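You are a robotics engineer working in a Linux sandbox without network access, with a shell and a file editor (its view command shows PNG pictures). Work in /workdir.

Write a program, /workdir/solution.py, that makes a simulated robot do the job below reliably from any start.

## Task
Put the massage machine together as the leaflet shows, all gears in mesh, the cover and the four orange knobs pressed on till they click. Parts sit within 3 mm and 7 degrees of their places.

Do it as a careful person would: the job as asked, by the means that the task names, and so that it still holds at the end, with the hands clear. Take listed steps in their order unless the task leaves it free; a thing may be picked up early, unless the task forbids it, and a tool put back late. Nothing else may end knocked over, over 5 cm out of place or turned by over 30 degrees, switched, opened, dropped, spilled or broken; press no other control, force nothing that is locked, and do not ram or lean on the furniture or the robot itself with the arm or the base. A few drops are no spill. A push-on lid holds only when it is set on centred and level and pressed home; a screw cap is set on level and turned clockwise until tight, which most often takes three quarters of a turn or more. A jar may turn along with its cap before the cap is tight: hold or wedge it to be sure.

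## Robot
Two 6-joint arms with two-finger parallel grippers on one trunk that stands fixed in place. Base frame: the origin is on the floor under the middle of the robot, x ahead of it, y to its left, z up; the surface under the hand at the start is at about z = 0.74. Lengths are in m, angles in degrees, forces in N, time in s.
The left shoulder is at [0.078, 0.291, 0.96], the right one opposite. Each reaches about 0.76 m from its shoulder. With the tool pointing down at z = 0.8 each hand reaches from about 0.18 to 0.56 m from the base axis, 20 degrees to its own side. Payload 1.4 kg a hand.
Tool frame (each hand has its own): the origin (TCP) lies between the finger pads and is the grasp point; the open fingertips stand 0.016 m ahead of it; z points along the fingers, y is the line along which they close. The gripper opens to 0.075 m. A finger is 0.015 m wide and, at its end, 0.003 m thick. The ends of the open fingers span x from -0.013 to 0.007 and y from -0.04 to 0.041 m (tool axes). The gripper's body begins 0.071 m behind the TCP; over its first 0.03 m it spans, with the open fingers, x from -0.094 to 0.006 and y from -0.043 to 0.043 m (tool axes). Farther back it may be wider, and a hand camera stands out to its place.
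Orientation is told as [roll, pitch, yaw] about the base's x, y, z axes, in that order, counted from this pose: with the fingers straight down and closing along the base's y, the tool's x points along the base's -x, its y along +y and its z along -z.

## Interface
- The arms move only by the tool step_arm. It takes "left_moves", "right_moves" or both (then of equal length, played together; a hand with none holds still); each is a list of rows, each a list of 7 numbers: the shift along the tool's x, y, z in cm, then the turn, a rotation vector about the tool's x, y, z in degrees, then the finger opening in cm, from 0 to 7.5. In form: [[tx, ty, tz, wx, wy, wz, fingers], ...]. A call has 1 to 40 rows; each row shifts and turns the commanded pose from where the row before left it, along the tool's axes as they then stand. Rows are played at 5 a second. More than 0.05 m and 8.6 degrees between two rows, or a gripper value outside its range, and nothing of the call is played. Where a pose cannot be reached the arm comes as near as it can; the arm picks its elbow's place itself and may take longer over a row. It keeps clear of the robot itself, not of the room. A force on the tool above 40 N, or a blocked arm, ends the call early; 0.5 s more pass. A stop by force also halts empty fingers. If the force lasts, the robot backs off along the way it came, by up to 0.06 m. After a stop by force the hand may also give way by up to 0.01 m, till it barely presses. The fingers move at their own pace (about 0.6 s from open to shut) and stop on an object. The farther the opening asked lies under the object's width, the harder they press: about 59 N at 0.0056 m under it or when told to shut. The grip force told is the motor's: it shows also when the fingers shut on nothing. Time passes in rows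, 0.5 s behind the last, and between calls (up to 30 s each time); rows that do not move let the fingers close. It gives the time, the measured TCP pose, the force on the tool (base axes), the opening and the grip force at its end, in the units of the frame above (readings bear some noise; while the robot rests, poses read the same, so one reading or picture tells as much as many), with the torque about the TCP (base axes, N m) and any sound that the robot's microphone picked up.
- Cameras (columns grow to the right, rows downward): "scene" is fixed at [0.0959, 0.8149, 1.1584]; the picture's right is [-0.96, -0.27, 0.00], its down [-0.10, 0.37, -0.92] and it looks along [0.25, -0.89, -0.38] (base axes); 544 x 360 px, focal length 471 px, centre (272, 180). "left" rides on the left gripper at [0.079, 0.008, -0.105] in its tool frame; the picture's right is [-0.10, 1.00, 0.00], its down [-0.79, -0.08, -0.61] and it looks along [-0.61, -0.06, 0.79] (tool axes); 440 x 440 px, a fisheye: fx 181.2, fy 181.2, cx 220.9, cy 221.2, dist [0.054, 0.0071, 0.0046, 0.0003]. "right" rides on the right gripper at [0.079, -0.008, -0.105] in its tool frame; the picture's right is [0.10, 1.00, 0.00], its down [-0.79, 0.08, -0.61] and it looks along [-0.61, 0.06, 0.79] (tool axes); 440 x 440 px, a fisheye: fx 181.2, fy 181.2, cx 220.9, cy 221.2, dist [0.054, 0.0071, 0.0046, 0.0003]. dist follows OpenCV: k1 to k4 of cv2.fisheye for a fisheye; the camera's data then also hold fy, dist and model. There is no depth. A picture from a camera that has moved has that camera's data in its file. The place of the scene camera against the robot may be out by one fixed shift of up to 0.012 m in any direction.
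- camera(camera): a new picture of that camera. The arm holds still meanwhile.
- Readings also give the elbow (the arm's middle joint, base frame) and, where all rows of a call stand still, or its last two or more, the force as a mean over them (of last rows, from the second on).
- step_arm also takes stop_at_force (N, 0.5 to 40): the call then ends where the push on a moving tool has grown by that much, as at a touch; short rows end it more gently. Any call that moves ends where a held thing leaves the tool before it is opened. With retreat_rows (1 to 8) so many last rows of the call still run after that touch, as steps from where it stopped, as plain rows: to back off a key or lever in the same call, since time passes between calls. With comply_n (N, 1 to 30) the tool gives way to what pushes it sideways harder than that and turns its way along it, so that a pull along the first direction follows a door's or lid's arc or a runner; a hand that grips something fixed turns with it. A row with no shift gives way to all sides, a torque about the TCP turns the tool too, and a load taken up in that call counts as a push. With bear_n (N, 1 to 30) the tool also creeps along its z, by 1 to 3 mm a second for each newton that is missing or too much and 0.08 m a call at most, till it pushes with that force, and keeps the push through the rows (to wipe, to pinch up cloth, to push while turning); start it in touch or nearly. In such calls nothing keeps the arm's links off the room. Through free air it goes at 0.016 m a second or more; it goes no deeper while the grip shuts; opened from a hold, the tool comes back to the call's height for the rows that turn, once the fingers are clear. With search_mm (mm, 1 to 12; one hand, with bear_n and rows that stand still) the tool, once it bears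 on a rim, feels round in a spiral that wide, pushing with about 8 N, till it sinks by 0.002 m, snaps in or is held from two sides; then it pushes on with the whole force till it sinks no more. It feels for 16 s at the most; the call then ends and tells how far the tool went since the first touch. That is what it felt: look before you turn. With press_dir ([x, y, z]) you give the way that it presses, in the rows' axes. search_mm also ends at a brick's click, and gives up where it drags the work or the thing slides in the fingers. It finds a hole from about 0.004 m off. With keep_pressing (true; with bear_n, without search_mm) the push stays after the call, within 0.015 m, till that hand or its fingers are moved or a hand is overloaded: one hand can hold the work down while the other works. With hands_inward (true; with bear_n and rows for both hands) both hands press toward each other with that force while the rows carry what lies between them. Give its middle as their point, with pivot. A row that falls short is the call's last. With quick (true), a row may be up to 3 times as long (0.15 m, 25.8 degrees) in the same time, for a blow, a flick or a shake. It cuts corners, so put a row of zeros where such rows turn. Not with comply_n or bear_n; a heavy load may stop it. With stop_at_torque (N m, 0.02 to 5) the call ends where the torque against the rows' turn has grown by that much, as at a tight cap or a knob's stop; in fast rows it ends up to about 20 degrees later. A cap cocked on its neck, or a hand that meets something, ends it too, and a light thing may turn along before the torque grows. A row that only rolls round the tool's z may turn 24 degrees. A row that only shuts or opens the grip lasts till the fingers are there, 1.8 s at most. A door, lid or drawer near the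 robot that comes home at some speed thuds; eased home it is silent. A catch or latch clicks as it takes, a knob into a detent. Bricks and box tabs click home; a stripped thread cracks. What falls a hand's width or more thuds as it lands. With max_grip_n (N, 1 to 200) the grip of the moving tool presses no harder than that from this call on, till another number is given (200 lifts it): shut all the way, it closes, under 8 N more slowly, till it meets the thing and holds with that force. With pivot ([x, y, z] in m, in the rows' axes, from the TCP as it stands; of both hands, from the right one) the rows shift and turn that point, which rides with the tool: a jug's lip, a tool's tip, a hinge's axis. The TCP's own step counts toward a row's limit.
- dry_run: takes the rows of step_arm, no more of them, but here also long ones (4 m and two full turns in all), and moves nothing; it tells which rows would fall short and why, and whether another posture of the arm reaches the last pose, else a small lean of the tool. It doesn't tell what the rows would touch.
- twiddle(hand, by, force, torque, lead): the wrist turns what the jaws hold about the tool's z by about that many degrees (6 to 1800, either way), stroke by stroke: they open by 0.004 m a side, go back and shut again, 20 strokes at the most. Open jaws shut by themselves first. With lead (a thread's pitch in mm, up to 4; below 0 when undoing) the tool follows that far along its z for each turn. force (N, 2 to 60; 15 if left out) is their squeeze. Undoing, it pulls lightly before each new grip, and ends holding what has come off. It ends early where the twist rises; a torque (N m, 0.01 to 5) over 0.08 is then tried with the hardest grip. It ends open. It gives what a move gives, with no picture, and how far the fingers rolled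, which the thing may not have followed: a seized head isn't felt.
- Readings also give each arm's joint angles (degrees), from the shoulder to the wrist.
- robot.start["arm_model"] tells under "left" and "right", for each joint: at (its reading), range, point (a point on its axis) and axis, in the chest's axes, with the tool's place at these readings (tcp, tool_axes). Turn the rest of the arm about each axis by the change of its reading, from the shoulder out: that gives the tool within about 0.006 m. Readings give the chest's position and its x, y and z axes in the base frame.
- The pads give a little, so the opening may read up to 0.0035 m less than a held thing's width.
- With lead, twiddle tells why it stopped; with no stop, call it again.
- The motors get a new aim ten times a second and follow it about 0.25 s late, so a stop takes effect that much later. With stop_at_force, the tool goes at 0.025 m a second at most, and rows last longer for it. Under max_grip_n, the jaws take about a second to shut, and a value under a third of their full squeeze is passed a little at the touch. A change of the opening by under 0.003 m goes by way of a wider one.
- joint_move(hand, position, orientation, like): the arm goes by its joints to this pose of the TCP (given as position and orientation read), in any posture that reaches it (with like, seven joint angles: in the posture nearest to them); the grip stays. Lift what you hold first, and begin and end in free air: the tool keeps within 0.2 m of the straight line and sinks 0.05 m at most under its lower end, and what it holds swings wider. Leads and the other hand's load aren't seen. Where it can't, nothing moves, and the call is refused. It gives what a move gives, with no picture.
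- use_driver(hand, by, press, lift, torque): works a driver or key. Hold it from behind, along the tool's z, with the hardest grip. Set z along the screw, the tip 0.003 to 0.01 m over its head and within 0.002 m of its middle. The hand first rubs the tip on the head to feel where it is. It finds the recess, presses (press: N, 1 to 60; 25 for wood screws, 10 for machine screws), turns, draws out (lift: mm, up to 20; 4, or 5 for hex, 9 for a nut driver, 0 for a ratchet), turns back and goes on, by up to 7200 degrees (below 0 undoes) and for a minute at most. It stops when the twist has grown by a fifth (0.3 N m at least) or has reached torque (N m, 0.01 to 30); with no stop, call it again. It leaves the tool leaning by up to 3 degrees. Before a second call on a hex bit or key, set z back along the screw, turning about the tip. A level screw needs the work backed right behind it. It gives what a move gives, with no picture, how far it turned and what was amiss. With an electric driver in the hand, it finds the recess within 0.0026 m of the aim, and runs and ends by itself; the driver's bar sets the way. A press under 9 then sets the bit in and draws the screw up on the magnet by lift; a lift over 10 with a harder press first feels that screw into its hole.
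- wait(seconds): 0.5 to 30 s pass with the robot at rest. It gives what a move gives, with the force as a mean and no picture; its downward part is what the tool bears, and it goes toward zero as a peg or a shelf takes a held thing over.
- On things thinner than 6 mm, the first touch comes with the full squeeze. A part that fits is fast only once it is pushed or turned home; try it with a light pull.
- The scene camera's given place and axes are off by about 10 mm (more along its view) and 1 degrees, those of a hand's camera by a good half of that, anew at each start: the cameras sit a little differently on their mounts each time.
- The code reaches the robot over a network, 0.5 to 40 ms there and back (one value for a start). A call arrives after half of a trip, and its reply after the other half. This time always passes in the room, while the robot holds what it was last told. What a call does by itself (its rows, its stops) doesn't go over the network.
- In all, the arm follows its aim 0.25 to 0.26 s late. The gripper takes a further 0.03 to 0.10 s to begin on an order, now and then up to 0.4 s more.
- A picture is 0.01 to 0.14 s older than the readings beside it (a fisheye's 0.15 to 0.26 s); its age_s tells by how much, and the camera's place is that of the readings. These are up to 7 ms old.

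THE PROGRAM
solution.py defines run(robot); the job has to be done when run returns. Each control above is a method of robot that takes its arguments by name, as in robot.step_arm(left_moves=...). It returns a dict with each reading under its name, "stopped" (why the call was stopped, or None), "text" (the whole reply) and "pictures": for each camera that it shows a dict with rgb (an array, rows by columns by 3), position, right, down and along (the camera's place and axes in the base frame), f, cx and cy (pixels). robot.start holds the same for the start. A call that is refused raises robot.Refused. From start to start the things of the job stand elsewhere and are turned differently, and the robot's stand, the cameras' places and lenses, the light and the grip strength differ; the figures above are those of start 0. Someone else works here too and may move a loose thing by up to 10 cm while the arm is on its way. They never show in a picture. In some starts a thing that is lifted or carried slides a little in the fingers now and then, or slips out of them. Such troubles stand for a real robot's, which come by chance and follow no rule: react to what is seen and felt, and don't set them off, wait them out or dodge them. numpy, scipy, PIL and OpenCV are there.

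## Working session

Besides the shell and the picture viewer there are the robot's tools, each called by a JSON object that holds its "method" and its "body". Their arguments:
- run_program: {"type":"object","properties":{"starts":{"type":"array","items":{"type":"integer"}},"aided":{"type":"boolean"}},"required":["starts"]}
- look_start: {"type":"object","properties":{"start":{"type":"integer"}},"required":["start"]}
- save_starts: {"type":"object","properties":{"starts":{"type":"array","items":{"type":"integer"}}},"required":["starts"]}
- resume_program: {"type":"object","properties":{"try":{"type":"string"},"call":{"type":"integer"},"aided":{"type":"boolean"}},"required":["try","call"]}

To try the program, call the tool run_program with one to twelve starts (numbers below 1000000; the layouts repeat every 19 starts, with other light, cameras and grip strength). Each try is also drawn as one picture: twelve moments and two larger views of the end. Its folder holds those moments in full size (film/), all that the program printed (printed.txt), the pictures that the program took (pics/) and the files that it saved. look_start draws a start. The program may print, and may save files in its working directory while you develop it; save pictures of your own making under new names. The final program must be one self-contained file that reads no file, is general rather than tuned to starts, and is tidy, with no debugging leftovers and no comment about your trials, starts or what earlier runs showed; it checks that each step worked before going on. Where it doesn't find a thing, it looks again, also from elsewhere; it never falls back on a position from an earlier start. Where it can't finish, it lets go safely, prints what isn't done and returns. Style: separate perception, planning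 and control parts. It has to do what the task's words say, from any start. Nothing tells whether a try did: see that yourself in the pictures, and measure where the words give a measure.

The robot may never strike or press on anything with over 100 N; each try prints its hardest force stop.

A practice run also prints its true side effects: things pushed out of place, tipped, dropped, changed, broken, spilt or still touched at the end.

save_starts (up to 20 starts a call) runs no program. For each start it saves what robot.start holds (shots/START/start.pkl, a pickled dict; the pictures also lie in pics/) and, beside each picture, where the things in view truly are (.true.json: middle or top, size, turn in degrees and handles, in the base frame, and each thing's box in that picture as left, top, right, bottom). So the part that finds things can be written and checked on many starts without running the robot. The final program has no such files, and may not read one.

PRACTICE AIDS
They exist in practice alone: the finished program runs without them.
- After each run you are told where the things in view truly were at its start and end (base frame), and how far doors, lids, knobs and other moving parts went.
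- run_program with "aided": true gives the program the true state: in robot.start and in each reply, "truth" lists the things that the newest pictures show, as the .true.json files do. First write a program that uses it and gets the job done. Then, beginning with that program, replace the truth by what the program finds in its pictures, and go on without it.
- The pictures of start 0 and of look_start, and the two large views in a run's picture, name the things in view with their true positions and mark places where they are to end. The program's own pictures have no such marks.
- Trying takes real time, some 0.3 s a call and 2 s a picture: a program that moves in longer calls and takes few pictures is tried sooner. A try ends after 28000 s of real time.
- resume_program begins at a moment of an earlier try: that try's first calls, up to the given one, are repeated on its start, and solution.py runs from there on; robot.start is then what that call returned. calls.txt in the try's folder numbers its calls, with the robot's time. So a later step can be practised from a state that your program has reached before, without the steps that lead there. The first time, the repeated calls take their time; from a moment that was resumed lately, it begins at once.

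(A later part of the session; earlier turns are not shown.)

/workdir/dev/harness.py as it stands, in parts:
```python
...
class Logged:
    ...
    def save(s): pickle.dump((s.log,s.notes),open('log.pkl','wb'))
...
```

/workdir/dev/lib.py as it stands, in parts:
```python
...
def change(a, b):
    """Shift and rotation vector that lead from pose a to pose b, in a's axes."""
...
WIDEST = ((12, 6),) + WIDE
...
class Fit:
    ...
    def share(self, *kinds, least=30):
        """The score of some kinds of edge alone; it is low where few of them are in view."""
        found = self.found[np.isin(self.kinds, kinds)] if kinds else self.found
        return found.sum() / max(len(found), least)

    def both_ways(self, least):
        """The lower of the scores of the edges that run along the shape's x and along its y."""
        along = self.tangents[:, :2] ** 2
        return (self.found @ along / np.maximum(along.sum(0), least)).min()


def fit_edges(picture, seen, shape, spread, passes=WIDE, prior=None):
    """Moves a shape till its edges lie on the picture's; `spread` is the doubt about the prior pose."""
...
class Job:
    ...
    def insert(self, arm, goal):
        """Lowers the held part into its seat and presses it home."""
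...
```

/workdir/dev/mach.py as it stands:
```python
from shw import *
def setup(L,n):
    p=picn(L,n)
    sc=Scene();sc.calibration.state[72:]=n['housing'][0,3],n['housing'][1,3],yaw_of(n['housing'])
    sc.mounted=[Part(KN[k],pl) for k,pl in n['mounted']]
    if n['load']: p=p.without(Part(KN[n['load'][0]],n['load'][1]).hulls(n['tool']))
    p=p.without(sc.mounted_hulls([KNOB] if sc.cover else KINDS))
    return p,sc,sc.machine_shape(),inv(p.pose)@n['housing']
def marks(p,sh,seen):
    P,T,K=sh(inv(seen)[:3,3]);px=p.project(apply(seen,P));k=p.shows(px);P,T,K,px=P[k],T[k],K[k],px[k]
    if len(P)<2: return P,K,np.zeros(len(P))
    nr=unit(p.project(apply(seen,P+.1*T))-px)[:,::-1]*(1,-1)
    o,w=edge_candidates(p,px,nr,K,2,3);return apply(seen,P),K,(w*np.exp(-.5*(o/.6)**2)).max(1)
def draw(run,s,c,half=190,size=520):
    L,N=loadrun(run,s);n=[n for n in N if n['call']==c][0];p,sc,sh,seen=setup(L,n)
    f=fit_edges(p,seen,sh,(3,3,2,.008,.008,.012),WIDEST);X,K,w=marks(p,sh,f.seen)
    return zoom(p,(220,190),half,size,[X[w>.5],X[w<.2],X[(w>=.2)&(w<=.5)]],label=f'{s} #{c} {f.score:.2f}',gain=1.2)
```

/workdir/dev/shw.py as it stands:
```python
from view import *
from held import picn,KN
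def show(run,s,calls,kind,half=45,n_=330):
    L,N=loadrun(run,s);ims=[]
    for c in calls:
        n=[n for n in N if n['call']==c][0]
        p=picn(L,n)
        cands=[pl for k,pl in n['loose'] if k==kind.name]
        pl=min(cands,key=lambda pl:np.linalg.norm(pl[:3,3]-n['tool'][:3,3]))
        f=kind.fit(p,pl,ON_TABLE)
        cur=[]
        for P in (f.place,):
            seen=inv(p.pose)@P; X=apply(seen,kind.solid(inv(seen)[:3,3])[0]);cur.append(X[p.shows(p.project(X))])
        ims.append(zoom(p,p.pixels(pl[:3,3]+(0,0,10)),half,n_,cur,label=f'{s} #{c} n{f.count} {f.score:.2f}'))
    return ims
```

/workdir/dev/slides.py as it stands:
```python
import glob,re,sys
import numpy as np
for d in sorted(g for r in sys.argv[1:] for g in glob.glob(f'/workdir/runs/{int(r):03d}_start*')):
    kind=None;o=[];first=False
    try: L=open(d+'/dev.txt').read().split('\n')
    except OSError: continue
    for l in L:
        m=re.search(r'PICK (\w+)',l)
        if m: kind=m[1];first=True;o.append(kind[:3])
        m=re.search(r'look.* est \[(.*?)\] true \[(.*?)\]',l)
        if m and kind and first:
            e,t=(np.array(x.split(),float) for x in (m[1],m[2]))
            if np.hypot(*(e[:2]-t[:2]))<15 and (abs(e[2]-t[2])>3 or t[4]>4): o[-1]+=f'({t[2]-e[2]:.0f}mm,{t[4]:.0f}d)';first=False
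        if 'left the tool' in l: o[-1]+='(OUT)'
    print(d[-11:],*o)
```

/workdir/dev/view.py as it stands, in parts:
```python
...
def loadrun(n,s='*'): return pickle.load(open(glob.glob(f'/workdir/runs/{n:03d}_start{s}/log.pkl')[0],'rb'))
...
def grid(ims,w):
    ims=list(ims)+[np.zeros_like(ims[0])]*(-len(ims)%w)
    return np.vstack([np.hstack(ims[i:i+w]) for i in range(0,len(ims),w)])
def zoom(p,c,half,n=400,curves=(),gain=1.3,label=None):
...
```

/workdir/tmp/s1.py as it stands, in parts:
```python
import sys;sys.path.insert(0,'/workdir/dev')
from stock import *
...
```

{"method": "run_program", "body": {"starts": [1,2,4,5,6,8,9,12,15,16,17,18], "aided": true}}

```text
start 1: the program ran to its end; ended at 671 s after 445 calls; force stops 0; side effects: none; picture: runs/022_start1/film.png
truly, at the start (base frame, m): machine housing middle [0.455, 0.02, 0.765], turned -90.0 degrees; gear motor middle [0.435, 0.348, 0.76], turned -136.0 degrees; battery pack middle [0.603, -0.156, 0.757], turned -115.0 degrees; idler gear middle [0.575, 0.36, 0.75], turned -84.0 degrees; drive gear middle [0.588, 0.143, 0.761], turned -94.0 degrees; kneading disc middle [0.519, 0.254, 0.751], turned -87.0 degrees; idler gear middle [0.654, -0.265, 0.75], turned -45.0 degrees; drive gear middle [0.587, -0.024, 0.761], turned -91.0 degrees; kneading disc middle [0.405, 0.221, 0.751], turned -99.0 degrees; massage knob middle [0.324, 0.098, 0.753], turned -166.0 degrees; massage knob middle [0.581, 0.073, 0.753], turned 4.0 degrees; massage knob middle [0.309, 0.043, 0.753], turned 154.0 degrees; massage knob middle [0.331, -0.05, 0.753], turned 100.0 degrees; machine cover middle [0.432, -0.221, 0.752], turned 166.0 degrees
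truly, at the end (base frame, m): machine housing middle [0.455, 0.02, 0.765], turned -90.0 degrees; kneading disc middle [0.455, -0.04, 0.809], turned -174.0 degrees; kneading disc middle [0.455, 0.081, 0.809], turned 92.0 degrees; massage knob middle [0.427, -0.043, 0.819], turned 172.0 degrees; massage knob middle [0.484, -0.037, 0.819], turned 34.0 degrees; massage knob middle [0.456, 0.052, 0.819], turned 34.0 degrees; massage knob middle [0.454, 0.109, 0.819], turned 161.0 degrees; machine cover middle [0.455, 0.02, 0.798], turned 91.0 degrees; green plug middle [0.559, -0.624, 0.748], turned 1.0 degrees

start 2: the program ran to its end; ended at 701 s after 438 calls; force stops 0; side effects: none; picture: runs/022_start2/film.png
truly, at the start (base frame, m): machine housing middle [0.464, -0.048, 0.765], turned -90.0 degrees; gear motor middle [0.588, 0.016, 0.76], turned -130.0 degrees; battery pack middle [0.586, -0.286, 0.757], turned -75.0 degrees; idler gear middle [0.473, 0.248, 0.75], turned 174.0 degrees; drive gear middle [0.604, 0.203, 0.761], turned -63.0 degrees; kneading disc middle [0.488, 0.125, 0.751], turned -90.0 degrees; idler gear middle [0.656, -0.302, 0.75], turned -56.0 degrees; drive gear middle [0.638, -0.111, 0.761], turned 67.0 degrees; kneading disc middle [0.364, 0.248, 0.751], turned 99.0 degrees; massage knob middle [0.328, 0.031, 0.753], turned -59.0 degrees; massage knob middle [0.331, -0.086, 0.753], turned -91.0 degrees; massage knob middle [0.428, -0.243, 0.753], turned -54.0 degrees; massage knob middle [0.413, 0.113, 0.753], turned -169.0 degrees; machine cover middle [0.423, -0.374, 0.752], turned 5.0 degrees
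truly, at the end (base frame, m): machine housing middle [0.464, -0.048, 0.765], turned -90.0 degrees; kneading disc middle [0.464, -0.109, 0.809], turned -168.0 degrees; kneading disc middle [0.464, 0.012, 0.809], turned 89.0 degrees; massage knob middle [0.464, 0.041, 0.819], turned -147.0 degrees; massage knob middle [0.436, -0.115, 0.819], turned -72.0 degrees; massage knob middle [0.463, -0.016, 0.819], turned 35.0 degrees; massage knob middle [0.492, -0.103, 0.819], turned 164.0 degrees; machine cover middle [0.464, -0.048, 0.798], turned 91.0 degrees

start 4: the program ran to its end; ended at 518 s after 362 calls; force stops 0; side effects: none; picture: runs/022_start4/film.png
truly, at the start (base frame, m): machine housing middle [0.409, 0.04, 0.765], turned -89.0 degrees; gear motor middle [0.568, -0.154, 0.76], turned 102.0 degrees; battery pack middle [0.632, -0.214, 0.757], turned -175.0 degrees; idler gear middle [0.41, 0.362, 0.75], turned 154.0 degrees; drive gear middle [0.535, 0.332, 0.761], turned -59.0 degrees; kneading disc middle [0.445, 0.218, 0.751], turned -90.0 degrees; idler gear middle [0.549, -0.1, 0.75], turned -175.0 degrees; drive gear middle [0.55, 0.007, 0.761], turned 110.0 degrees; kneading disc middle [0.33, 0.215, 0.751], turned -87.0 degrees; massage knob middle [0.55, 0.146, 0.753], turned -13.0 degrees; massage knob middle [0.274, 0.11, 0.753], turned 75.0 degrees; massage knob middle [0.282, 0.036, 0.753], turned 95.0 degrees; massage knob middle [0.284, -0.049, 0.753], turned 77.0 degrees; machine cover middle [0.384, -0.227, 0.752], turned 83.0 degrees; machine leaflet middle [0.72, 0.049, 0.873], turned -93.0 degrees
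truly, at the end (base frame, m): machine housing middle [0.409, 0.04, 0.765], turned -89.0 degrees; kneading disc middle [0.41, -0.02, 0.809], turned -173.0 degrees; kneading disc middle [0.408, 0.1, 0.809], turned -88.0 degrees; massage knob middle [0.382, -0.024, 0.819], turned -29.0 degrees; massage knob middle [0.409, 0.072, 0.819], turned 92.0 degrees; massage knob middle [0.438, -0.016, 0.819], turned 47.0 degrees; massage knob middle [0.407, 0.129, 0.819], turned 137.0 degrees; machine cover middle [0.409, 0.04, 0.798], turned 91.0 degrees; green plug middle [0.509, -0.624, 0.748], turned 1.0 degrees; black plug middle [0.593, -0.626, 0.748], turned 1.0 degrees

start 5: the program ran to its end; ended at 533 s after 374 calls; force stops 0; side effects: none; picture: runs/022_start5/film.png
truly, at the start (base frame, m): machine housing middle [0.345, 0.038, 0.765], turned -89.0 degrees; gear motor middle [0.556, 0.249, 0.76], turned 15.0 degrees; battery pack middle [0.552, -0.145, 0.757], turned -63.0 degrees; idler gear middle [0.492, 0.287, 0.75], turned -76.0 degrees; drive gear middle [0.49, 0.115, 0.761], turned -37.0 degrees; kneading disc middle [0.395, 0.309, 0.751], turned 100.0 degrees; idler gear middle [0.511, -0.235, 0.75], turned -158.0 degrees; drive gear middle [0.457, -0.121, 0.761], turned 1.0 degrees; kneading disc middle [0.264, 0.22, 0.751], turned -90.0 degrees; massage knob middle [0.22, 0.142, 0.753], turned 160.0 degrees; massage knob middle [0.262, 0.302, 0.753], turned -34.0 degrees; massage knob middle [0.231, 0.079, 0.753], turned -49.0 degrees; massage knob middle [0.382, 0.213, 0.753], turned -113.0 degrees; machine cover middle [0.35, -0.289, 0.752], turned -2.0 degrees
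truly, at the end (base frame, m): machine housing middle [0.345, 0.038, 0.765], turned -89.0 degrees; kneading disc middle [0.346, -0.023, 0.809], turned 9.0 degrees; kneading disc middle [0.345, 0.098, 0.809], turned 90.0 degrees; massage knob middle [0.374, -0.018, 0.819], turned 148.0 degrees; massage knob middle [0.345, 0.127, 0.819], turned -169.0 degrees; massage knob middle [0.318, -0.027, 0.819], turned 162.0 degrees; massage knob middle [0.345, 0.07, 0.819], turned -173.0 degrees; machine cover middle [0.345, 0.038, 0.798], turned -89.0 degrees; green plug middle [0.459, -0.624, 0.748], turned 1.0 degrees; black plug middle [0.543, -0.626, 0.748], turned 1.0 degrees

start 6: the program ran to its end; ended at 551 s after 367 calls; force stops 0; side effects: none; picture: runs/022_start6/film.png
truly, at the start (base frame, m): machine housing middle [0.461, -0.01, 0.765], turned -90.0 degrees; gear motor middle [0.584, 0.042, 0.76], turned -81.0 degrees; battery pack middle [0.647, -0.002, 0.757], turned -110.0 degrees; idler gear middle [0.548, 0.138, 0.75], turned 16.0 degrees; drive gear middle [0.631, 0.133, 0.761], turned -99.0 degrees; kneading disc middle [0.53, 0.233, 0.751], turned 8.0 degrees; idler gear middle [0.607, -0.247, 0.75], turned -40.0 degrees; drive gear middle [0.6, -0.08, 0.761], turned -90.0 degrees; kneading disc middle [0.378, 0.179, 0.751], turned -93.0 degrees; massage knob middle [0.393, 0.257, 0.753], turned -176.0 degrees; massage knob middle [0.345, 0.018, 0.753], turned -24.0 degrees; massage knob middle [0.637, -0.186, 0.753], turned -41.0 degrees; massage knob middle [0.324, -0.108, 0.753], turned -160.0 degrees; machine cover middle [0.434, -0.29, 0.752], turned -20.0 degrees
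truly, at the end (base frame, m): machine housing middle [0.461, -0.01, 0.765], turned -90.0 degrees; kneading disc middle [0.461, -0.07, 0.809], turned 6.0 degrees; kneading disc middle [0.461, 0.05, 0.809], turned 89.0 degrees; massage knob middle [0.462, 0.079, 0.819], turned 94.0 degrees; massage knob middle [0.432, -0.073, 0.819], turned -26.0 degrees; massage knob middle [0.489, -0.067, 0.819], turned -28.0 degrees; massage knob middle [0.461, 0.022, 0.819], turned 135.0 degrees; machine cover middle [0.461, -0.01, 0.798], turned -90.0 degrees; green plug middle [0.559, -0.674, 0.748], turned 1.0 degrees

start 8: the program ran to its end; ended at 587 s after 417 calls; force stops 0; side effects: none; picture: runs/022_start8/film.png
truly, at the start (base frame, m): machine housing middle [0.311, -0.06, 0.765], turned -90.0 degrees; gear motor middle [0.472, -0.017, 0.76], turned -95.0 degrees; battery pack middle [0.503, -0.251, 0.757], turned 111.0 degrees; idler gear middle [0.443, 0.209, 0.75], turned -81.0 degrees; drive gear middle [0.458, 0.115, 0.761], turned -32.0 degrees; kneading disc middle [0.338, 0.125, 0.751], turned -90.0 degrees; idler gear middle [0.506, -0.322, 0.75], turned 123.0 degrees; drive gear middle [0.466, -0.174, 0.761], turned -91.0 degrees; kneading disc middle [0.227, 0.135, 0.751], turned -102.0 degrees; massage knob middle [0.238, 0.24, 0.753], turned -2.0 degrees; massage knob middle [0.19, -0.021, 0.753], turned 100.0 degrees; massage knob middle [0.281, -0.206, 0.753], turned -147.0 degrees; massage knob middle [0.21, -0.328, 0.753], turned 80.0 degrees; machine cover middle [0.348, -0.371, 0.752], turned 73.0 degrees; green plug middle [0.409, -0.724, 0.748], turned 1.0 degrees; machine leaflet middle [0.639, 0.045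, 0.873], turned -95.0 degrees
truly, at the end (base frame, m): machine housing middle [0.311, -0.06, 0.765], turned -90.0 degrees; kneading disc middle [0.311, 0.0, 0.809], turned -91.0 degrees; kneading disc middle [0.312, -0.121, 0.809], turned -171.0 degrees; massage knob middle [0.283, -0.125, 0.819], turned 134.0 degrees; massage knob middle [0.311, -0.028, 0.819], turned 174.0 degrees; massage knob middle [0.312, 0.029, 0.819], turned 1.0 degrees; massage knob middle [0.34, -0.116, 0.819], turned 95.0 degrees; machine cover middle [0.311, -0.06, 0.798], turned 90.0 degrees; green plug middle [0.409, -0.724, 0.748], turned 1.0 degrees; black plug middle [0.493, -0.726, 0.748], turned 1.0 degrees

start 9: the program ran to its end; ended at 1788 s after 1016 calls; force stops 0; side effects: none; picture: runs/022_start9/film.png
truly, at the start (base frame, m): machine housing middle [0.508, -0.111, 0.765], turned -88.0 degrees; gear motor middle [0.363, 0.058, 0.76], turned 20.0 degrees; battery pack middle [0.694, -0.258, 0.757], turned 179.0 degrees; idler gear middle [0.446, 0.069, 0.75], turned 137.0 degrees; drive gear middle [0.653, 0.149, 0.761], turned -177.0 degrees; kneading disc middle [0.657, 0.01, 0.751], turned -82.0 degrees; idler gear middle [0.708, -0.386, 0.75], turned 59.0 degrees; drive gear middle [0.662, -0.116, 0.761], turned -20.0 degrees; kneading disc middle [0.418, 0.21, 0.751], turned 115.0 degrees; massage knob middle [0.368, -0.076, 0.753], turned 85.0 degrees; massage knob middle [0.573, 0.176, 0.753], turned -153.0 degrees; massage knob middle [0.377, -0.14, 0.753], turned 106.0 degrees; massage knob middle [0.381, -0.205, 0.753], turned 81.0 degrees; machine cover middle [0.511, -0.377, 0.752], turned -14.0 degrees
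truly, at the end (base frame, m): machine housing middle [0.509, -0.111, 0.765], turned -88.0 degrees; kneading disc middle [0.511, -0.171, 0.809], turned -161.0 degrees; kneading disc middle [0.507, -0.051, 0.809], turned 76.0 degrees; massage knob middle [0.499, -0.079, 0.819], turned 162.0 degrees; massage knob middle [0.482, -0.019, 0.818], turned 119.0 degrees; massage knob middle [0.538, -0.162, 0.819], turned 86.0 degrees; massage knob middle [0.484, -0.181, 0.819], turned 18.0 degrees; machine cover middle [0.509, -0.111, 0.798], turned -88.0 degrees

start 12: the program ran to its end; ended at 480 s after 359 calls; force stops 0; side effects: none; picture: runs/022_start12/film.png
truly, at the start (base frame, m): machine housing middle [0.367, -0.024, 0.765], turned -94.0 degrees; gear motor middle [0.553, 0.021, 0.76], turned 173.0 degrees; battery pack middle [0.495, -0.13, 0.757], turned -163.0 degrees; idler gear middle [0.55, 0.106, 0.75], turned 120.0 degrees; drive gear middle [0.488, 0.292, 0.761], turned -159.0 degrees; kneading disc middle [0.382, 0.176, 0.751], turned -95.0 degrees; idler gear middle [0.491, -0.198, 0.75], turned 143.0 degrees; drive gear middle [0.644, -0.268, 0.761], turned -59.0 degrees; kneading disc middle [0.251, 0.182, 0.751], turned -92.0 degrees; massage knob middle [0.394, 0.261, 0.753], turned 55.0 degrees; massage knob middle [0.525, 0.171, 0.753], turned -96.0 degrees; massage knob middle [0.222, -0.021, 0.753], turned 101.0 degrees; massage knob middle [0.224, -0.178, 0.753], turned 31.0 degrees; machine cover middle [0.347, -0.289, 0.752], turned 92.0 degrees; machine leaflet middle [0.697, 0.015, 0.873], turned -91.0 degrees
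truly, at the end (base frame, m): machine housing middle [0.367, -0.024, 0.765], turned -94.0 degrees; kneading disc middle [0.371, 0.036, 0.809], turned -93.0 degrees; kneading disc middle [0.363, -0.084, 0.809], turned -1.0 degrees; massage knob middle [0.373, 0.065, 0.819], turned -40.0 degrees; massage knob middle [0.37, 0.008, 0.819], turned 139.0 degrees; massage knob middle [0.334, -0.083, 0.819], turned -55.0 degrees; massage knob middle [0.391, -0.084, 0.819], turned 37.0 degrees; machine cover middle [0.367, -0.024, 0.798], turned 86.0 degrees; green plug middle [0.459, -0.674, 0.748], turned 1.0 degrees; black plug middle [0.543, -0.676, 0.748], turned 1.0 degrees

start 15: the program ran to its end; ended at 500 s after 351 calls; force stops 0; side effects: none; picture: runs/022_start15/film.png
truly, at the start (base frame, m): machine housing middle [0.461, -0.06, 0.765], turned -90.0 degrees; gear motor middle [0.591, -0.043, 0.76], turned 170.0 degrees; battery pack middle [0.58, -0.231, 0.757], turned -159.0 degrees; idler gear middle [0.519, 0.119, 0.75], turned 52.0 degrees; drive gear middle [0.636, 0.246, 0.761], turned -31.0 degrees; kneading disc middle [0.485, 0.243, 0.751], turned -52.0 degrees; idler gear middle [0.654, -0.216, 0.75], turned 161.0 degrees; drive gear middle [0.594, -0.141, 0.761], turned -89.0 degrees; kneading disc middle [0.355, 0.207, 0.751], turned 82.0 degrees; massage knob middle [0.32, 0.095, 0.753], turned -126.0 degrees; massage knob middle [0.429, 0.099, 0.753], turned -145.0 degrees; massage knob middle [0.339, 0.0, 0.753], turned 105.0 degrees; massage knob middle [0.329, -0.091, 0.753], turned 88.0 degrees; machine cover middle [0.415, -0.318, 0.752], turned 101.0 degrees
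truly, at the end (base frame, m): machine housing middle [0.461, -0.06, 0.765], turned -90.0 degrees; kneading disc middle [0.461, -0.12, 0.809], turned -173.0 degrees; kneading disc middle [0.461, 0.0, 0.809], turned 90.0 degrees; massage knob middle [0.432, -0.124, 0.819], turned -127.0 degrees; massage knob middle [0.46, 0.028, 0.819], turned -132.0 degrees; massage knob middle [0.489, -0.117, 0.819], turned 130.0 degrees; massage knob middle [0.461, -0.029, 0.819], turned 180.0 degrees; machine cover middle [0.461, -0.06, 0.798], turned 90.0 degrees

start 16: the program ran to its end; ended at 553 s after 380 calls; force stops 0; side effects: none; picture: runs/022_start16/film.png
truly, at the start (base frame, m): machine housing middle [0.411, 0.04, 0.765], turned -90.0 degrees; gear motor middle [0.536, 0.139, 0.76], turned 176.0 degrees; battery pack middle [0.541, -0.297, 0.757], turned -73.0 degrees; idler gear middle [0.494, 0.375, 0.75], turned -165.0 degrees; drive gear middle [0.56, -0.045, 0.761], turned 42.0 degrees; kneading disc middle [0.441, 0.261, 0.751], turned -94.0 degrees; idler gear middle [0.607, -0.179, 0.75], turned 37.0 degrees; drive gear middle [0.702, -0.226, 0.761], turned -135.0 degrees; kneading disc middle [0.32, 0.28, 0.751], turned 32.0 degrees; massage knob middle [0.286, 0.14, 0.753], turned 94.0 degrees; massage knob middle [0.276, 0.076, 0.753], turned -10.0 degrees; massage knob middle [0.285, 0.006, 0.753], turned 101.0 degrees; massage knob middle [0.29, -0.046, 0.753], turned 109.0 degrees; machine cover middle [0.384, -0.173, 0.752], turned -2.0 degrees; green plug middle [0.509, -0.624, 0.748], turned 1.0 degrees; black plug middle [0.593, -0.626, 0.748], turned 1.0 degrees
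truly, at the end (base frame, m): machine housing middle [0.411, 0.04, 0.765], turned -90.0 degrees; kneading disc middle [0.411, -0.02, 0.809], turned 7.0 degrees; kneading disc middle [0.411, 0.101, 0.809], turned 92.0 degrees; massage knob middle [0.44, -0.016, 0.819], turned -28.0 degrees; massage knob middle [0.412, 0.072, 0.819], turned 21.0 degrees; massage knob middle [0.383, -0.023, 0.819], turned 57.0 degrees; massage knob middle [0.41, 0.129, 0.819], turned 149.0 degrees; machine cover middle [0.411, 0.04, 0.798], turned -90.0 degrees; green plug middle [0.509, -0.624, 0.748], turned 1.0 degrees; black plug middle [0.593, -0.626, 0.748], turned 1.0 degrees

start 17: the program ran to its end; ended at 667 s after 417 calls; force stops 0; side effects: none; picture: runs/022_start17/film.png
truly, at the start (base frame, m): machine housing middle [0.468, -0.119, 0.765], turned -89.0 degrees; gear motor middle [0.614, 0.069, 0.76], turned -159.0 degrees; battery pack middle [0.638, -0.268, 0.757], turned -31.0 degrees; idler gear middle [0.55, 0.148, 0.75], turned 29.0 degrees; drive gear middle [0.62, -0.014, 0.761], turned 122.0 degrees; kneading disc middle [0.443, 0.213, 0.751], turned 3.0 degrees; idler gear middle [0.621, -0.399, 0.75], turned -90.0 degrees; drive gear middle [0.614, -0.108, 0.761], turned -90.0 degrees; kneading disc middle [0.38, 0.092, 0.751], turned 163.0 degrees; massage knob middle [0.517, 0.063, 0.753], turned -44.0 degrees; massage knob middle [0.341, -0.01, 0.753], turned -43.0 degrees; massage knob middle [0.328, -0.089, 0.753], turned 74.0 degrees; massage knob middle [0.325, -0.144, 0.753], turned 86.0 degrees; machine cover middle [0.44, -0.336, 0.752], turned 6.0 degrees
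truly, at the end (base frame, m): machine housing middle [0.468, -0.119, 0.765], turned -89.0 degrees; kneading disc middle [0.47, -0.179, 0.809], turned -167.0 degrees; kneading disc middle [0.467, -0.059, 0.809], turned 92.0 degrees; massage knob middle [0.498, -0.173, 0.819], turned -26.0 degrees; massage knob middle [0.468, -0.088, 0.819], turned -8.0 degrees; massage knob middle [0.466, -0.031, 0.819], turned 91.0 degrees; massage knob middle [0.442, -0.185, 0.819], turned 107.0 degrees; machine cover middle [0.468, -0.119, 0.798], turned -88.0 degrees

start 18: the program ran to its end; ended at 536 s after 364 calls; force stops 0; side effects: none; picture: runs/022_start18/film.png
truly, at the start (base frame, m): machine housing middle [0.314, -0.068, 0.765], turned 93.0 degrees; gear motor middle [0.486, -0.006, 0.76], turned -153.0 degrees; battery pack middle [0.489, -0.242, 0.757], turned -84.0 degrees; idler gear middle [0.467, 0.267, 0.75], turned -20.0 degrees; drive gear middle [0.46, 0.139, 0.761], turned 100.0 degrees; kneading disc middle [0.271, 0.135, 0.751], turned 72.0 degrees; idler gear middle [0.477, -0.31, 0.75], turned 46.0 degrees; drive gear middle [0.458, -0.114, 0.761], turned -68.0 degrees; kneading disc middle [0.221, 0.312, 0.751], turned 76.0 degrees; massage knob middle [0.378, 0.257, 0.753], turned 94.0 degrees; massage knob middle [0.174, -0.057, 0.753], turned 94.0 degrees; massage knob middle [0.183, -0.191, 0.753], turned -65.0 degrees; massage knob middle [0.369, 0.113, 0.753], turned 171.0 degrees; machine cover middle [0.298, -0.328, 0.752], turned -5.0 degrees; machine leaflet middle [0.652, -0.034, 0.873], turned -87.0 degrees
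truly, at the end (base frame, m): machine housing middle [0.314, -0.068, 0.765], turned 93.0 degrees; kneading disc middle [0.316, -0.129, 0.809], turned 93.0 degrees; kneading disc middle [0.31, -0.007, 0.809], turned 9.0 degrees; massage knob middle [0.315, -0.1, 0.819], turned 8.0 degrees; massage knob middle [0.318, -0.157, 0.819], turned -168.0 degrees; massage knob middle [0.339, -0.003, 0.819], turned -89.0 degrees; massage knob middle [0.282, -0.012, 0.819], turned 23.0 degrees; machine cover middle [0.314, -0.068, 0.798], turned -87.0 degrees; green plug middle [0.409, -0.674, 0.748], turned 1.0 degrees; black plug middle [0.493, -0.676, 0.748], turned 1.0 degrees; yellow plug middle [0.579, -0.674, 0.748], turned 179.0 degrees
```

```bash
cd /workdir && export OMP_NUM_THREADS=1 OPENBLAS_NUM_THREADS=1 && rm -rf src_v3 && cp -r src src_v3 && python dev/sum.py 22; python dev/slides.py 22 | grep "(" ; grep -h SETBACK runs/022_start9/dev.txt
```

```text
1:  batR30w:bbbwnbbwhb motL0:b idlL0:b idlR40*: idlL10:b driL20:b driR30:gb covR20:nnb!w disL0:b disL20:<#291{'stopped': 'stopped in row 8 (left hand): the held thing left the too> [a part slipped out of the left hand] disL20:b knoL10:b [NOTE press]! knoL0:!b knoL0:b [NOTE press]! knoL20:b [NOTE press]!
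2:  batR20w:b motL30:gb idlL-8:b idlR30:b driL20:b driR30:b covR10:nn!b disL10:b disL30*: [the disc slipped out of the fingers] disL30*: disR0:<#293{'stopped': 'stopped in row 8 (right hand): the held thing left the to> [a part slipped out of the right hand] disR0:b knoL10:!b knoR10:!b knoR10:b [NOTE press]! knoR20:b [NOTE press]!
4:  batR30*: batR0w:b motR20:b idlL0:b idlR20:b driL0:bwbl driR30:b covR10:nn!b disL0:b disL10:b knoL0:b [NOTE press]! knoL0:!b knoR10:b [NOTE press]! knoL0:!b
5:  batR0:b motL0:b idlL0:b idlR0:b driL0:b driR0:b knoL20*: covR0:nn!b disL0:b disL0:b knoL0:b [NOTE press]! knoL0:b [NOTE press]! knoL0:b [NOTE press]! knoL-4:gb [NOTE press]!
6:  batL50w*:lg batL10w:bwb motL30:b idlL10:b idlR20:b driR30:gbn driL30:b covR10:nn!b disL0:b disL20:b knoL10:bn [NOTE press]! knoL0:b [NOTE press]! knoL20:b [NOTE press]! knoR30:nbn [NOTE press]!
8:  batR0w:bw motR0:b idlR0:b idlL10:b knoL0*:lg driL0:b driR0:b covR0:nnb!w disR0:bw disL0: [the disc slipped out of the fingers] disR-4:b knoR10:gb [NOTE press]! knoR0:b [NOTE press]! knoR-8:lgb [NOTE press]! knoL0:b [NOTE press]!
9:  {missing ['drive gear']} {missing ['drive gear']} batR40*: batR20w:b motR20:b idlR20:b idlR50*:g idlR0:bl driL40*:ll driR10:bnl driR40*:g driR10:b covR10:nnnn [the machine was not seen]nb covR10:nnnn [the machine was not seen]nb covR10:nnnn [the machine was not seen]nb covR10:nn!b disL30:nnbn disL50*:g disR10:b knoR10:b [NOTE press]! knoR20:nnbwnnbwnnbwnnbwnnbwnnbwn [the knob does not go in]nb knoR20:nnnbwnnbwnnbwnnbwnnbwnnbwn [the knob does not go in]nb knoR10:nbn [NOTE press]! knoR10:b [NOTE press]! knoL30:nbwnnbwnnbwnnbwnnbwnnbwn [the knob does not go in]nb knoL30:nbwnnbwnnbwnnbwnnbwnnbwn [the knob does not go in]nb knoL30:nbwnnbwnnbwnnbn [NOTE press] [the knob does not click]
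12:  batR0w:bwb motR30:b idlR0:b idlL0:b driL0:b driR30:b covR0:nn!b disL0:b disL10:b knoL0:b [NOTE press]! knoL0:!b knoR-8:gb [NOTE press]!<#324{'stopped': "stopped in row 23 (right hand): the arm was blocked (arm ><SETBACKe> knoL-4:lg!b
15:  batR0w:b motR30:gb idlL20:b idlR30:b driR20:gb driL30:l [the drive gear is not between the fingers] driL30:b covR10:nn!b disL0:b disL30:nnbn knoR10:!b knoL0:!b knoR10:b [NOTE press]! knoR10:b [NOTE press]!
16:  batR10w:bwb motL0:b idlL0:bw idlR20:b driR20:b driR40*: driR0:b covR10:nnb!w disL0:b disL0:b knoL0:gb [NOTE press]! knoL0:!b knoR10:gb [NOTE press]! knoR10:b [NOTE press]!
17:  batR30*: batR0w:b motL30:b idlL10*: idlR0:b idlR20:b driR30:gbn driL40*: driR0:b covR0:nn!b disR10:b disL0*: disR0:b knoR10:b [NOTE press]! knoR10:b [NOTE press]! knoR10:bn [NOTE press]! knoR30:nbn [NOTE press]!
18:  batR10w:b motR20:b idlR0:b idlL0:b knoR-4*:lgl driR0:b driL0:bw covR0:nn!b disR10:b disL0:b knoR0:b [NOTE press]! knoL10:b [NOTE press]! knoL0:!b knoR-4:lgb [NOTE press]!
/022_start1 bat mot idl idl idl dri dri cov dis dis(OUT) dis kno kno kno kno
/022_start2 bat(14mm,0d) mot idl idl dri dri cov dis dis dis dis(OUT) dis kno kno kno kno
/022_start4 bat bat mot idl idl dri dri cov dis dis kno kno(3mm,1d) kno kno
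/022_start5 bat mot idl idl dri dri kno cov dis dis kno kno(4mm,0d) kno kno
/022_start6 bat bat mot idl idl dri dri cov(-4mm,1d) dis dis kno kno kno kno
/022_start9 bat bat(13mm,0d) mot idl idl idl dri dri dri dri cov cov cov cov dis dis dis kno kno kno kno kno kno kno kno
SETBACK the machine was not seen
SETBACK the machine was not seen
SETBACK the machine was not seen
SETBACK the knob does not go in
SETBACK the knob does not go in
SETBACK the knob does not go in
SETBACK the knob does not go in
SETBACK the knob does not click
```

```bash
cd /workdir && grep -h "stock" runs/022_start9/dev.txt | cut -c1-400 | head -3; grep -n -B3 -A3 "blocked" runs/022_start12/dev.txt | cut -c1-330; grep -A22 "PICK knob right lean 20" runs/022_start9/dev.txt | head -24 | cut -c1-170; grep -E "DONE (drive|disc)" runs/022_start*/dev.txt | sed 's/runs.022_start//;s/.dev.txt:DONE//' | awk '{$1=$1};1' | sed -E 's/\[[^]]*[ -]([-0-9.]+) ?\] true/\1 true/' | cut -c1-80 | head -0
```

```text
stock [('bat', 697, -258), ('mot', 366, 56), ('idl', 449, 68), ('idl', 711, -385), ('cov', 515, -377), ('dis', 420, 208), ('dis', 657, 10), ('kno', 575, 176), ('kno', 371, -76), ('kno', 380, -140), ('kno', 385, -204)] housing [ 510.6 -110.4] -87 missing ['drive gear']
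stock [('bat', 697, -259), ('mot', 367, 55), ('idl', 449, 68), ('idl', 711, -386), ('dri', 666, -117), ('cov', 515, -378), ('dis', 421, 208), ('dis', 660, 8), ('kno', 577, 175), ('kno', 372, -76), ('kno', 380, -140), ('kno', 384, -205)] housing [ 510.9 -111.1] -88 missing ['drive gear']
stock [('bat', 697, -258), ('mot', 367, 56), ('idl', 449, 68), ('idl', 711, -386), ('dri', 666, -116), ('dri', 657, 148), ('cov', 513, -378), ('dis', 421, 208), ('dis', 660, 9), ('kno', 577, 175), ('kno', 371, -77), ('kno', 380, -140), ('kno', 384, -205)] housing [ 511.  -111.1] -87 missing []
226-  #320 tNone dry_run {} {'left hand would fall short': "row 6 (row 6: the arm would meet the robot's body; short by 0.006 m and 0.0 degrees; another posture of the arm reaches the last pose)"}
227-  #321 tNone dry_run {} {'right hand would fall short': "row 6 (row 6: the arm would meet the robot's body; short by 0.011 m and 0.0 degrees; another posture of the arm reaches the last pose)"}
228-  #322 tNone dry_run {} {'left hand would fall short': "row 6, 7 (row 6: the arm would meet the robot's body; short by 0.025 m and 0.0 degrees; another posture of the arm reaches the last pose)"}
229:  #324 t434.9 step_arm {} {'stopped': "stopped in row 23 (right hand): the arm was blocked (arm near the robot's body); the commanded pose is now the measured one", 'stops so far': 1}
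230-  #325 t435.6 joint_move {'hand': 'right', 'position': [0.211, 0.0045, 0.8261], 'orientation': [-0.9, -5.4, 74.7], 'like': [64.9, 27.3, 0.0, 106.2, 41.0, 90.0, -9.8]} {'stops so far': 1}
231:SETBACK the right hand was stopped: stopped in row 23 (right hand): the arm was blocked (arm near the robot's body); the commanded pose is now the measured one
232-  #326 t441.5 step_arm {} {'stops so far': 1}
233-  #327 tNone dry_run {} {'left hand would fall short': "row 4, 5, 6, 7 (row 4: the arm would meet the robot's body; short by 0.004 m and 0.0 degrees; another posture of the arm reaches the last pose)"}
234-  #328 tNone dry_run {} {'left hand would fall short': "row 6 (row 6: the arm would meet the robot's body; short by 0.014 m and 0.0 degrees; another posture of the arm reaches the last pose)"}
#538 t1059 PICK knob right lean 20 heading -0 width 28.6 cost 1.5 
  #540 loose True [ 378.9 -141.3] 0 true-est [ -0.2   1.1  -0.4 106.5   0. ]
  #540 trim [-0.2 -0.3 -1.3] -> [-0.2 -0.3 -1.3] [ 0.1  0.4 -0.2] n 0
  #541 trim [-0.2  0.  -1.1] -> [-0.2  0.  -1.1] [-0.   0.2 -0.2] n 0
  #541 at grasp [0.5 0. ] z -1.0
  #543 gripped True w27.2 [ 1.9 -0.1 21.6]
  #546 look(no machine) est [-0.6 -0.2 39.2 -0.1 -0.1 -0.2] true [ -4.   -1.8  39.  105.1   1. ] F [0.1 0.1 0.1] w27.2
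  #546 held est [-0.6 -0.  39.1 -0.1 -0.1 -0.2] true [ -4.   -1.8  39.  105.1   1. ] F [0.1 0.1 0.1] w27.2
  #548 look est [-37.3 -10.2  76.4  -0.2  -0.5   0.1] true [ 56.1  -1.9   1.  100.1   0. ] F [-7.  -4.9 -1.2] w27.2
  #548 held est [-37.3 -10.2  76.3  -0.2  -0.5   0.1] true [ 56.1  -1.9   1.  100.1   0. ] F [-7.  -4.9 -1.2] w27.2
  #551 look(no machine) est [-0.  -1.2 12.2  0.1  0.1 -0.1] true [ -4.   -2.8  12.  105.1   0. ] F [-2.6  0.   1.1] w27.2
  #551 held est [-0.  -1.2 12.3  0.2  0.1 -0.1] true [ -4.   -2.8  12.  105.1   0. ] F [-2.6  0.   1.1] w27.2
  #552 trim [-1.1 -0.  -1.7] -> [ 0.4  0.3 -2. ] [ 0.1 -0.  -0.6] n 1
  #554 bear6 est [-2.1  2.   7.9 -0.6 -0.6  0.6] true  F [3.2 2.1 0.3] w27.2
  #556 bear6w est [-3.6  3.7  6.9 -1.2 -1.3 -0.3] true  F [-5.5 -3.   1.2] w27.2
  #557 look(no machine) est [-3.9  3.8  7.1 -1.1 -1.3 -0.3] true [ -6.8   2.3   7.  105.1   2. ] F [-5.5 -3.   1.2] w27.2
  #557 home? knob [ 0.  -1.1  9.8  0.2  0.   0. ] true [ -6.8   2.3   7.  105.1   2. ]
  #561 look(no machine) est [-0.2  0.7 20.1 -0.3 -0.2  0.2] true [ -2.9  -0.8  20.  106.1   1. ] F [1.2 0.4 1.7] w27.2
  #561 held est [-0.2  0.7 20.1 -0.3 -0.3  0.2] true [ -2.9  -0.8  20.  106.1   1. ] F [1.2 0.4 1.7] w27.2
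  #564 trim [1.8 1.5 6.1] -> [-0.5 -1.4 -2.1] [-0.1  0.2  0.2] n 3
  #566 bear6 est [ 0.6  0.6  7.1 -0.5 -0.6 -0.1] true  F [-3.2 -1.2  0.5] w27.2
  #568 bear6w est [-1.8  3.   6.5 -1.1 -1.7 -1. ] true  F [-3.6 -2.3  1. ] w27.2
  #569 look(no machine) est [-2.1  2.9  6.8 -1.1 -1.7 -1. ] true [ -4.9   1.2   7.  104.1   2. ] F [-3.6 -2.3  1. ] w27.2
--
```

View /workdir/runs/022_start9/film.png

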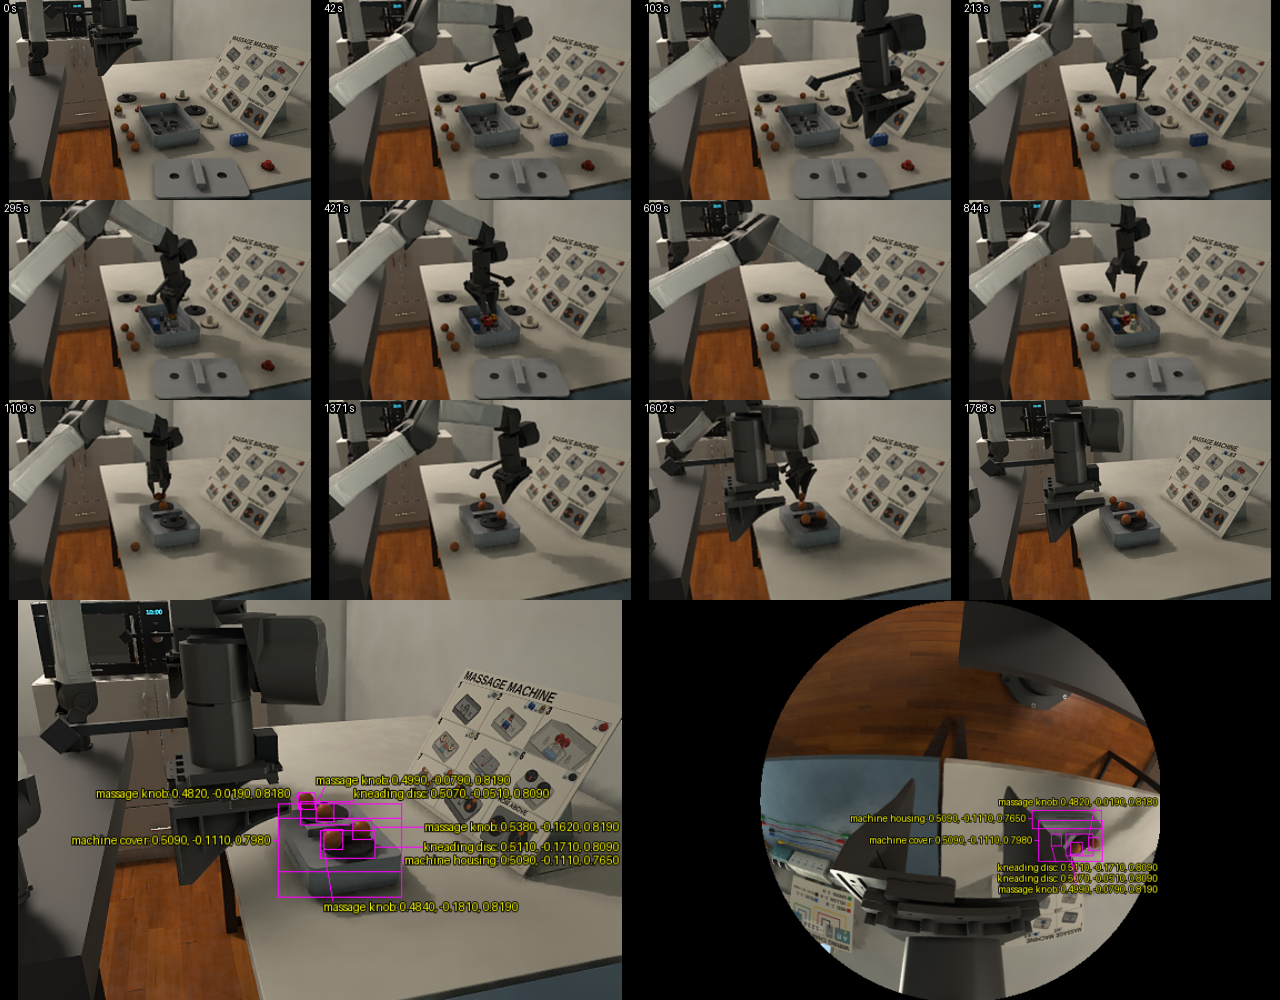

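```bash
cd /workdir && export OMP_NUM_THREADS=1 OPENBLAS_NUM_THREADS=1 && grep -h "no machine" runs/022_start9/dev.txt | awk '{printf "%s ",$1}' | cut -c1-400; echo; cat > tmp/v3.py <<'E'
import sys;sys.path.insert(0,'/workdir/dev')
from mach import *
run,s=map(int,sys.argv[1:3])
L,N=loadrun(run,s);ims=[]
for c in map(int,sys.argv[3:]):
    n=[n for n in N if n['call']>=c][0];p,sc,sh,seen=setup(L,n)
    f=fit_edges(p,seen,sh,(3,3,2,.008,.008,.012),WIDEST);X,K,w=marks(p,sh,f.seen)
    ims.append(zoom(p,(220,170),170,440,[X[w>.5],X[w<.2],X[(w>=.2)&(w<=.5)]],label=f"{n['call']} n{f.count} bw{f.both_ways(35):.2f} sh{f.share(least=90):.2f} {change(seen,f.seen)[:3].round(1)}",gain=1.2))
save(grid(ims,4))
E
c=$(grep -A12 -m1 "PICK cover" runs/022_start9/dev.txt | grep "no machine" | awk '{print substr($1,2)}' | head -4); python tmp/v3.py 22 9 $c 546 551 557 561
```

```text
#263 #321 #323 #325 #327 #330 #348 #350 #352 #354 #357 #373 #375 #377 #379 #382 #432 #434 #455 #460 #466 #546 #551 #557 #561 #569 #573 #581 #585 #590 #594 #599 #603 #609 #613 #629 #631 #637 #645 #649 #654 #658 #663 #667 #675 #679 #686 #690 #696 #700 #719 #722 #774 #780 #784 #790 #794 #801 #805 #810 #814 #819 #823 #828 #832 #879 #887 #891 #896 #900 #905 #909 #916 #920 #926 #930 #935 #939 #958 #966 
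```

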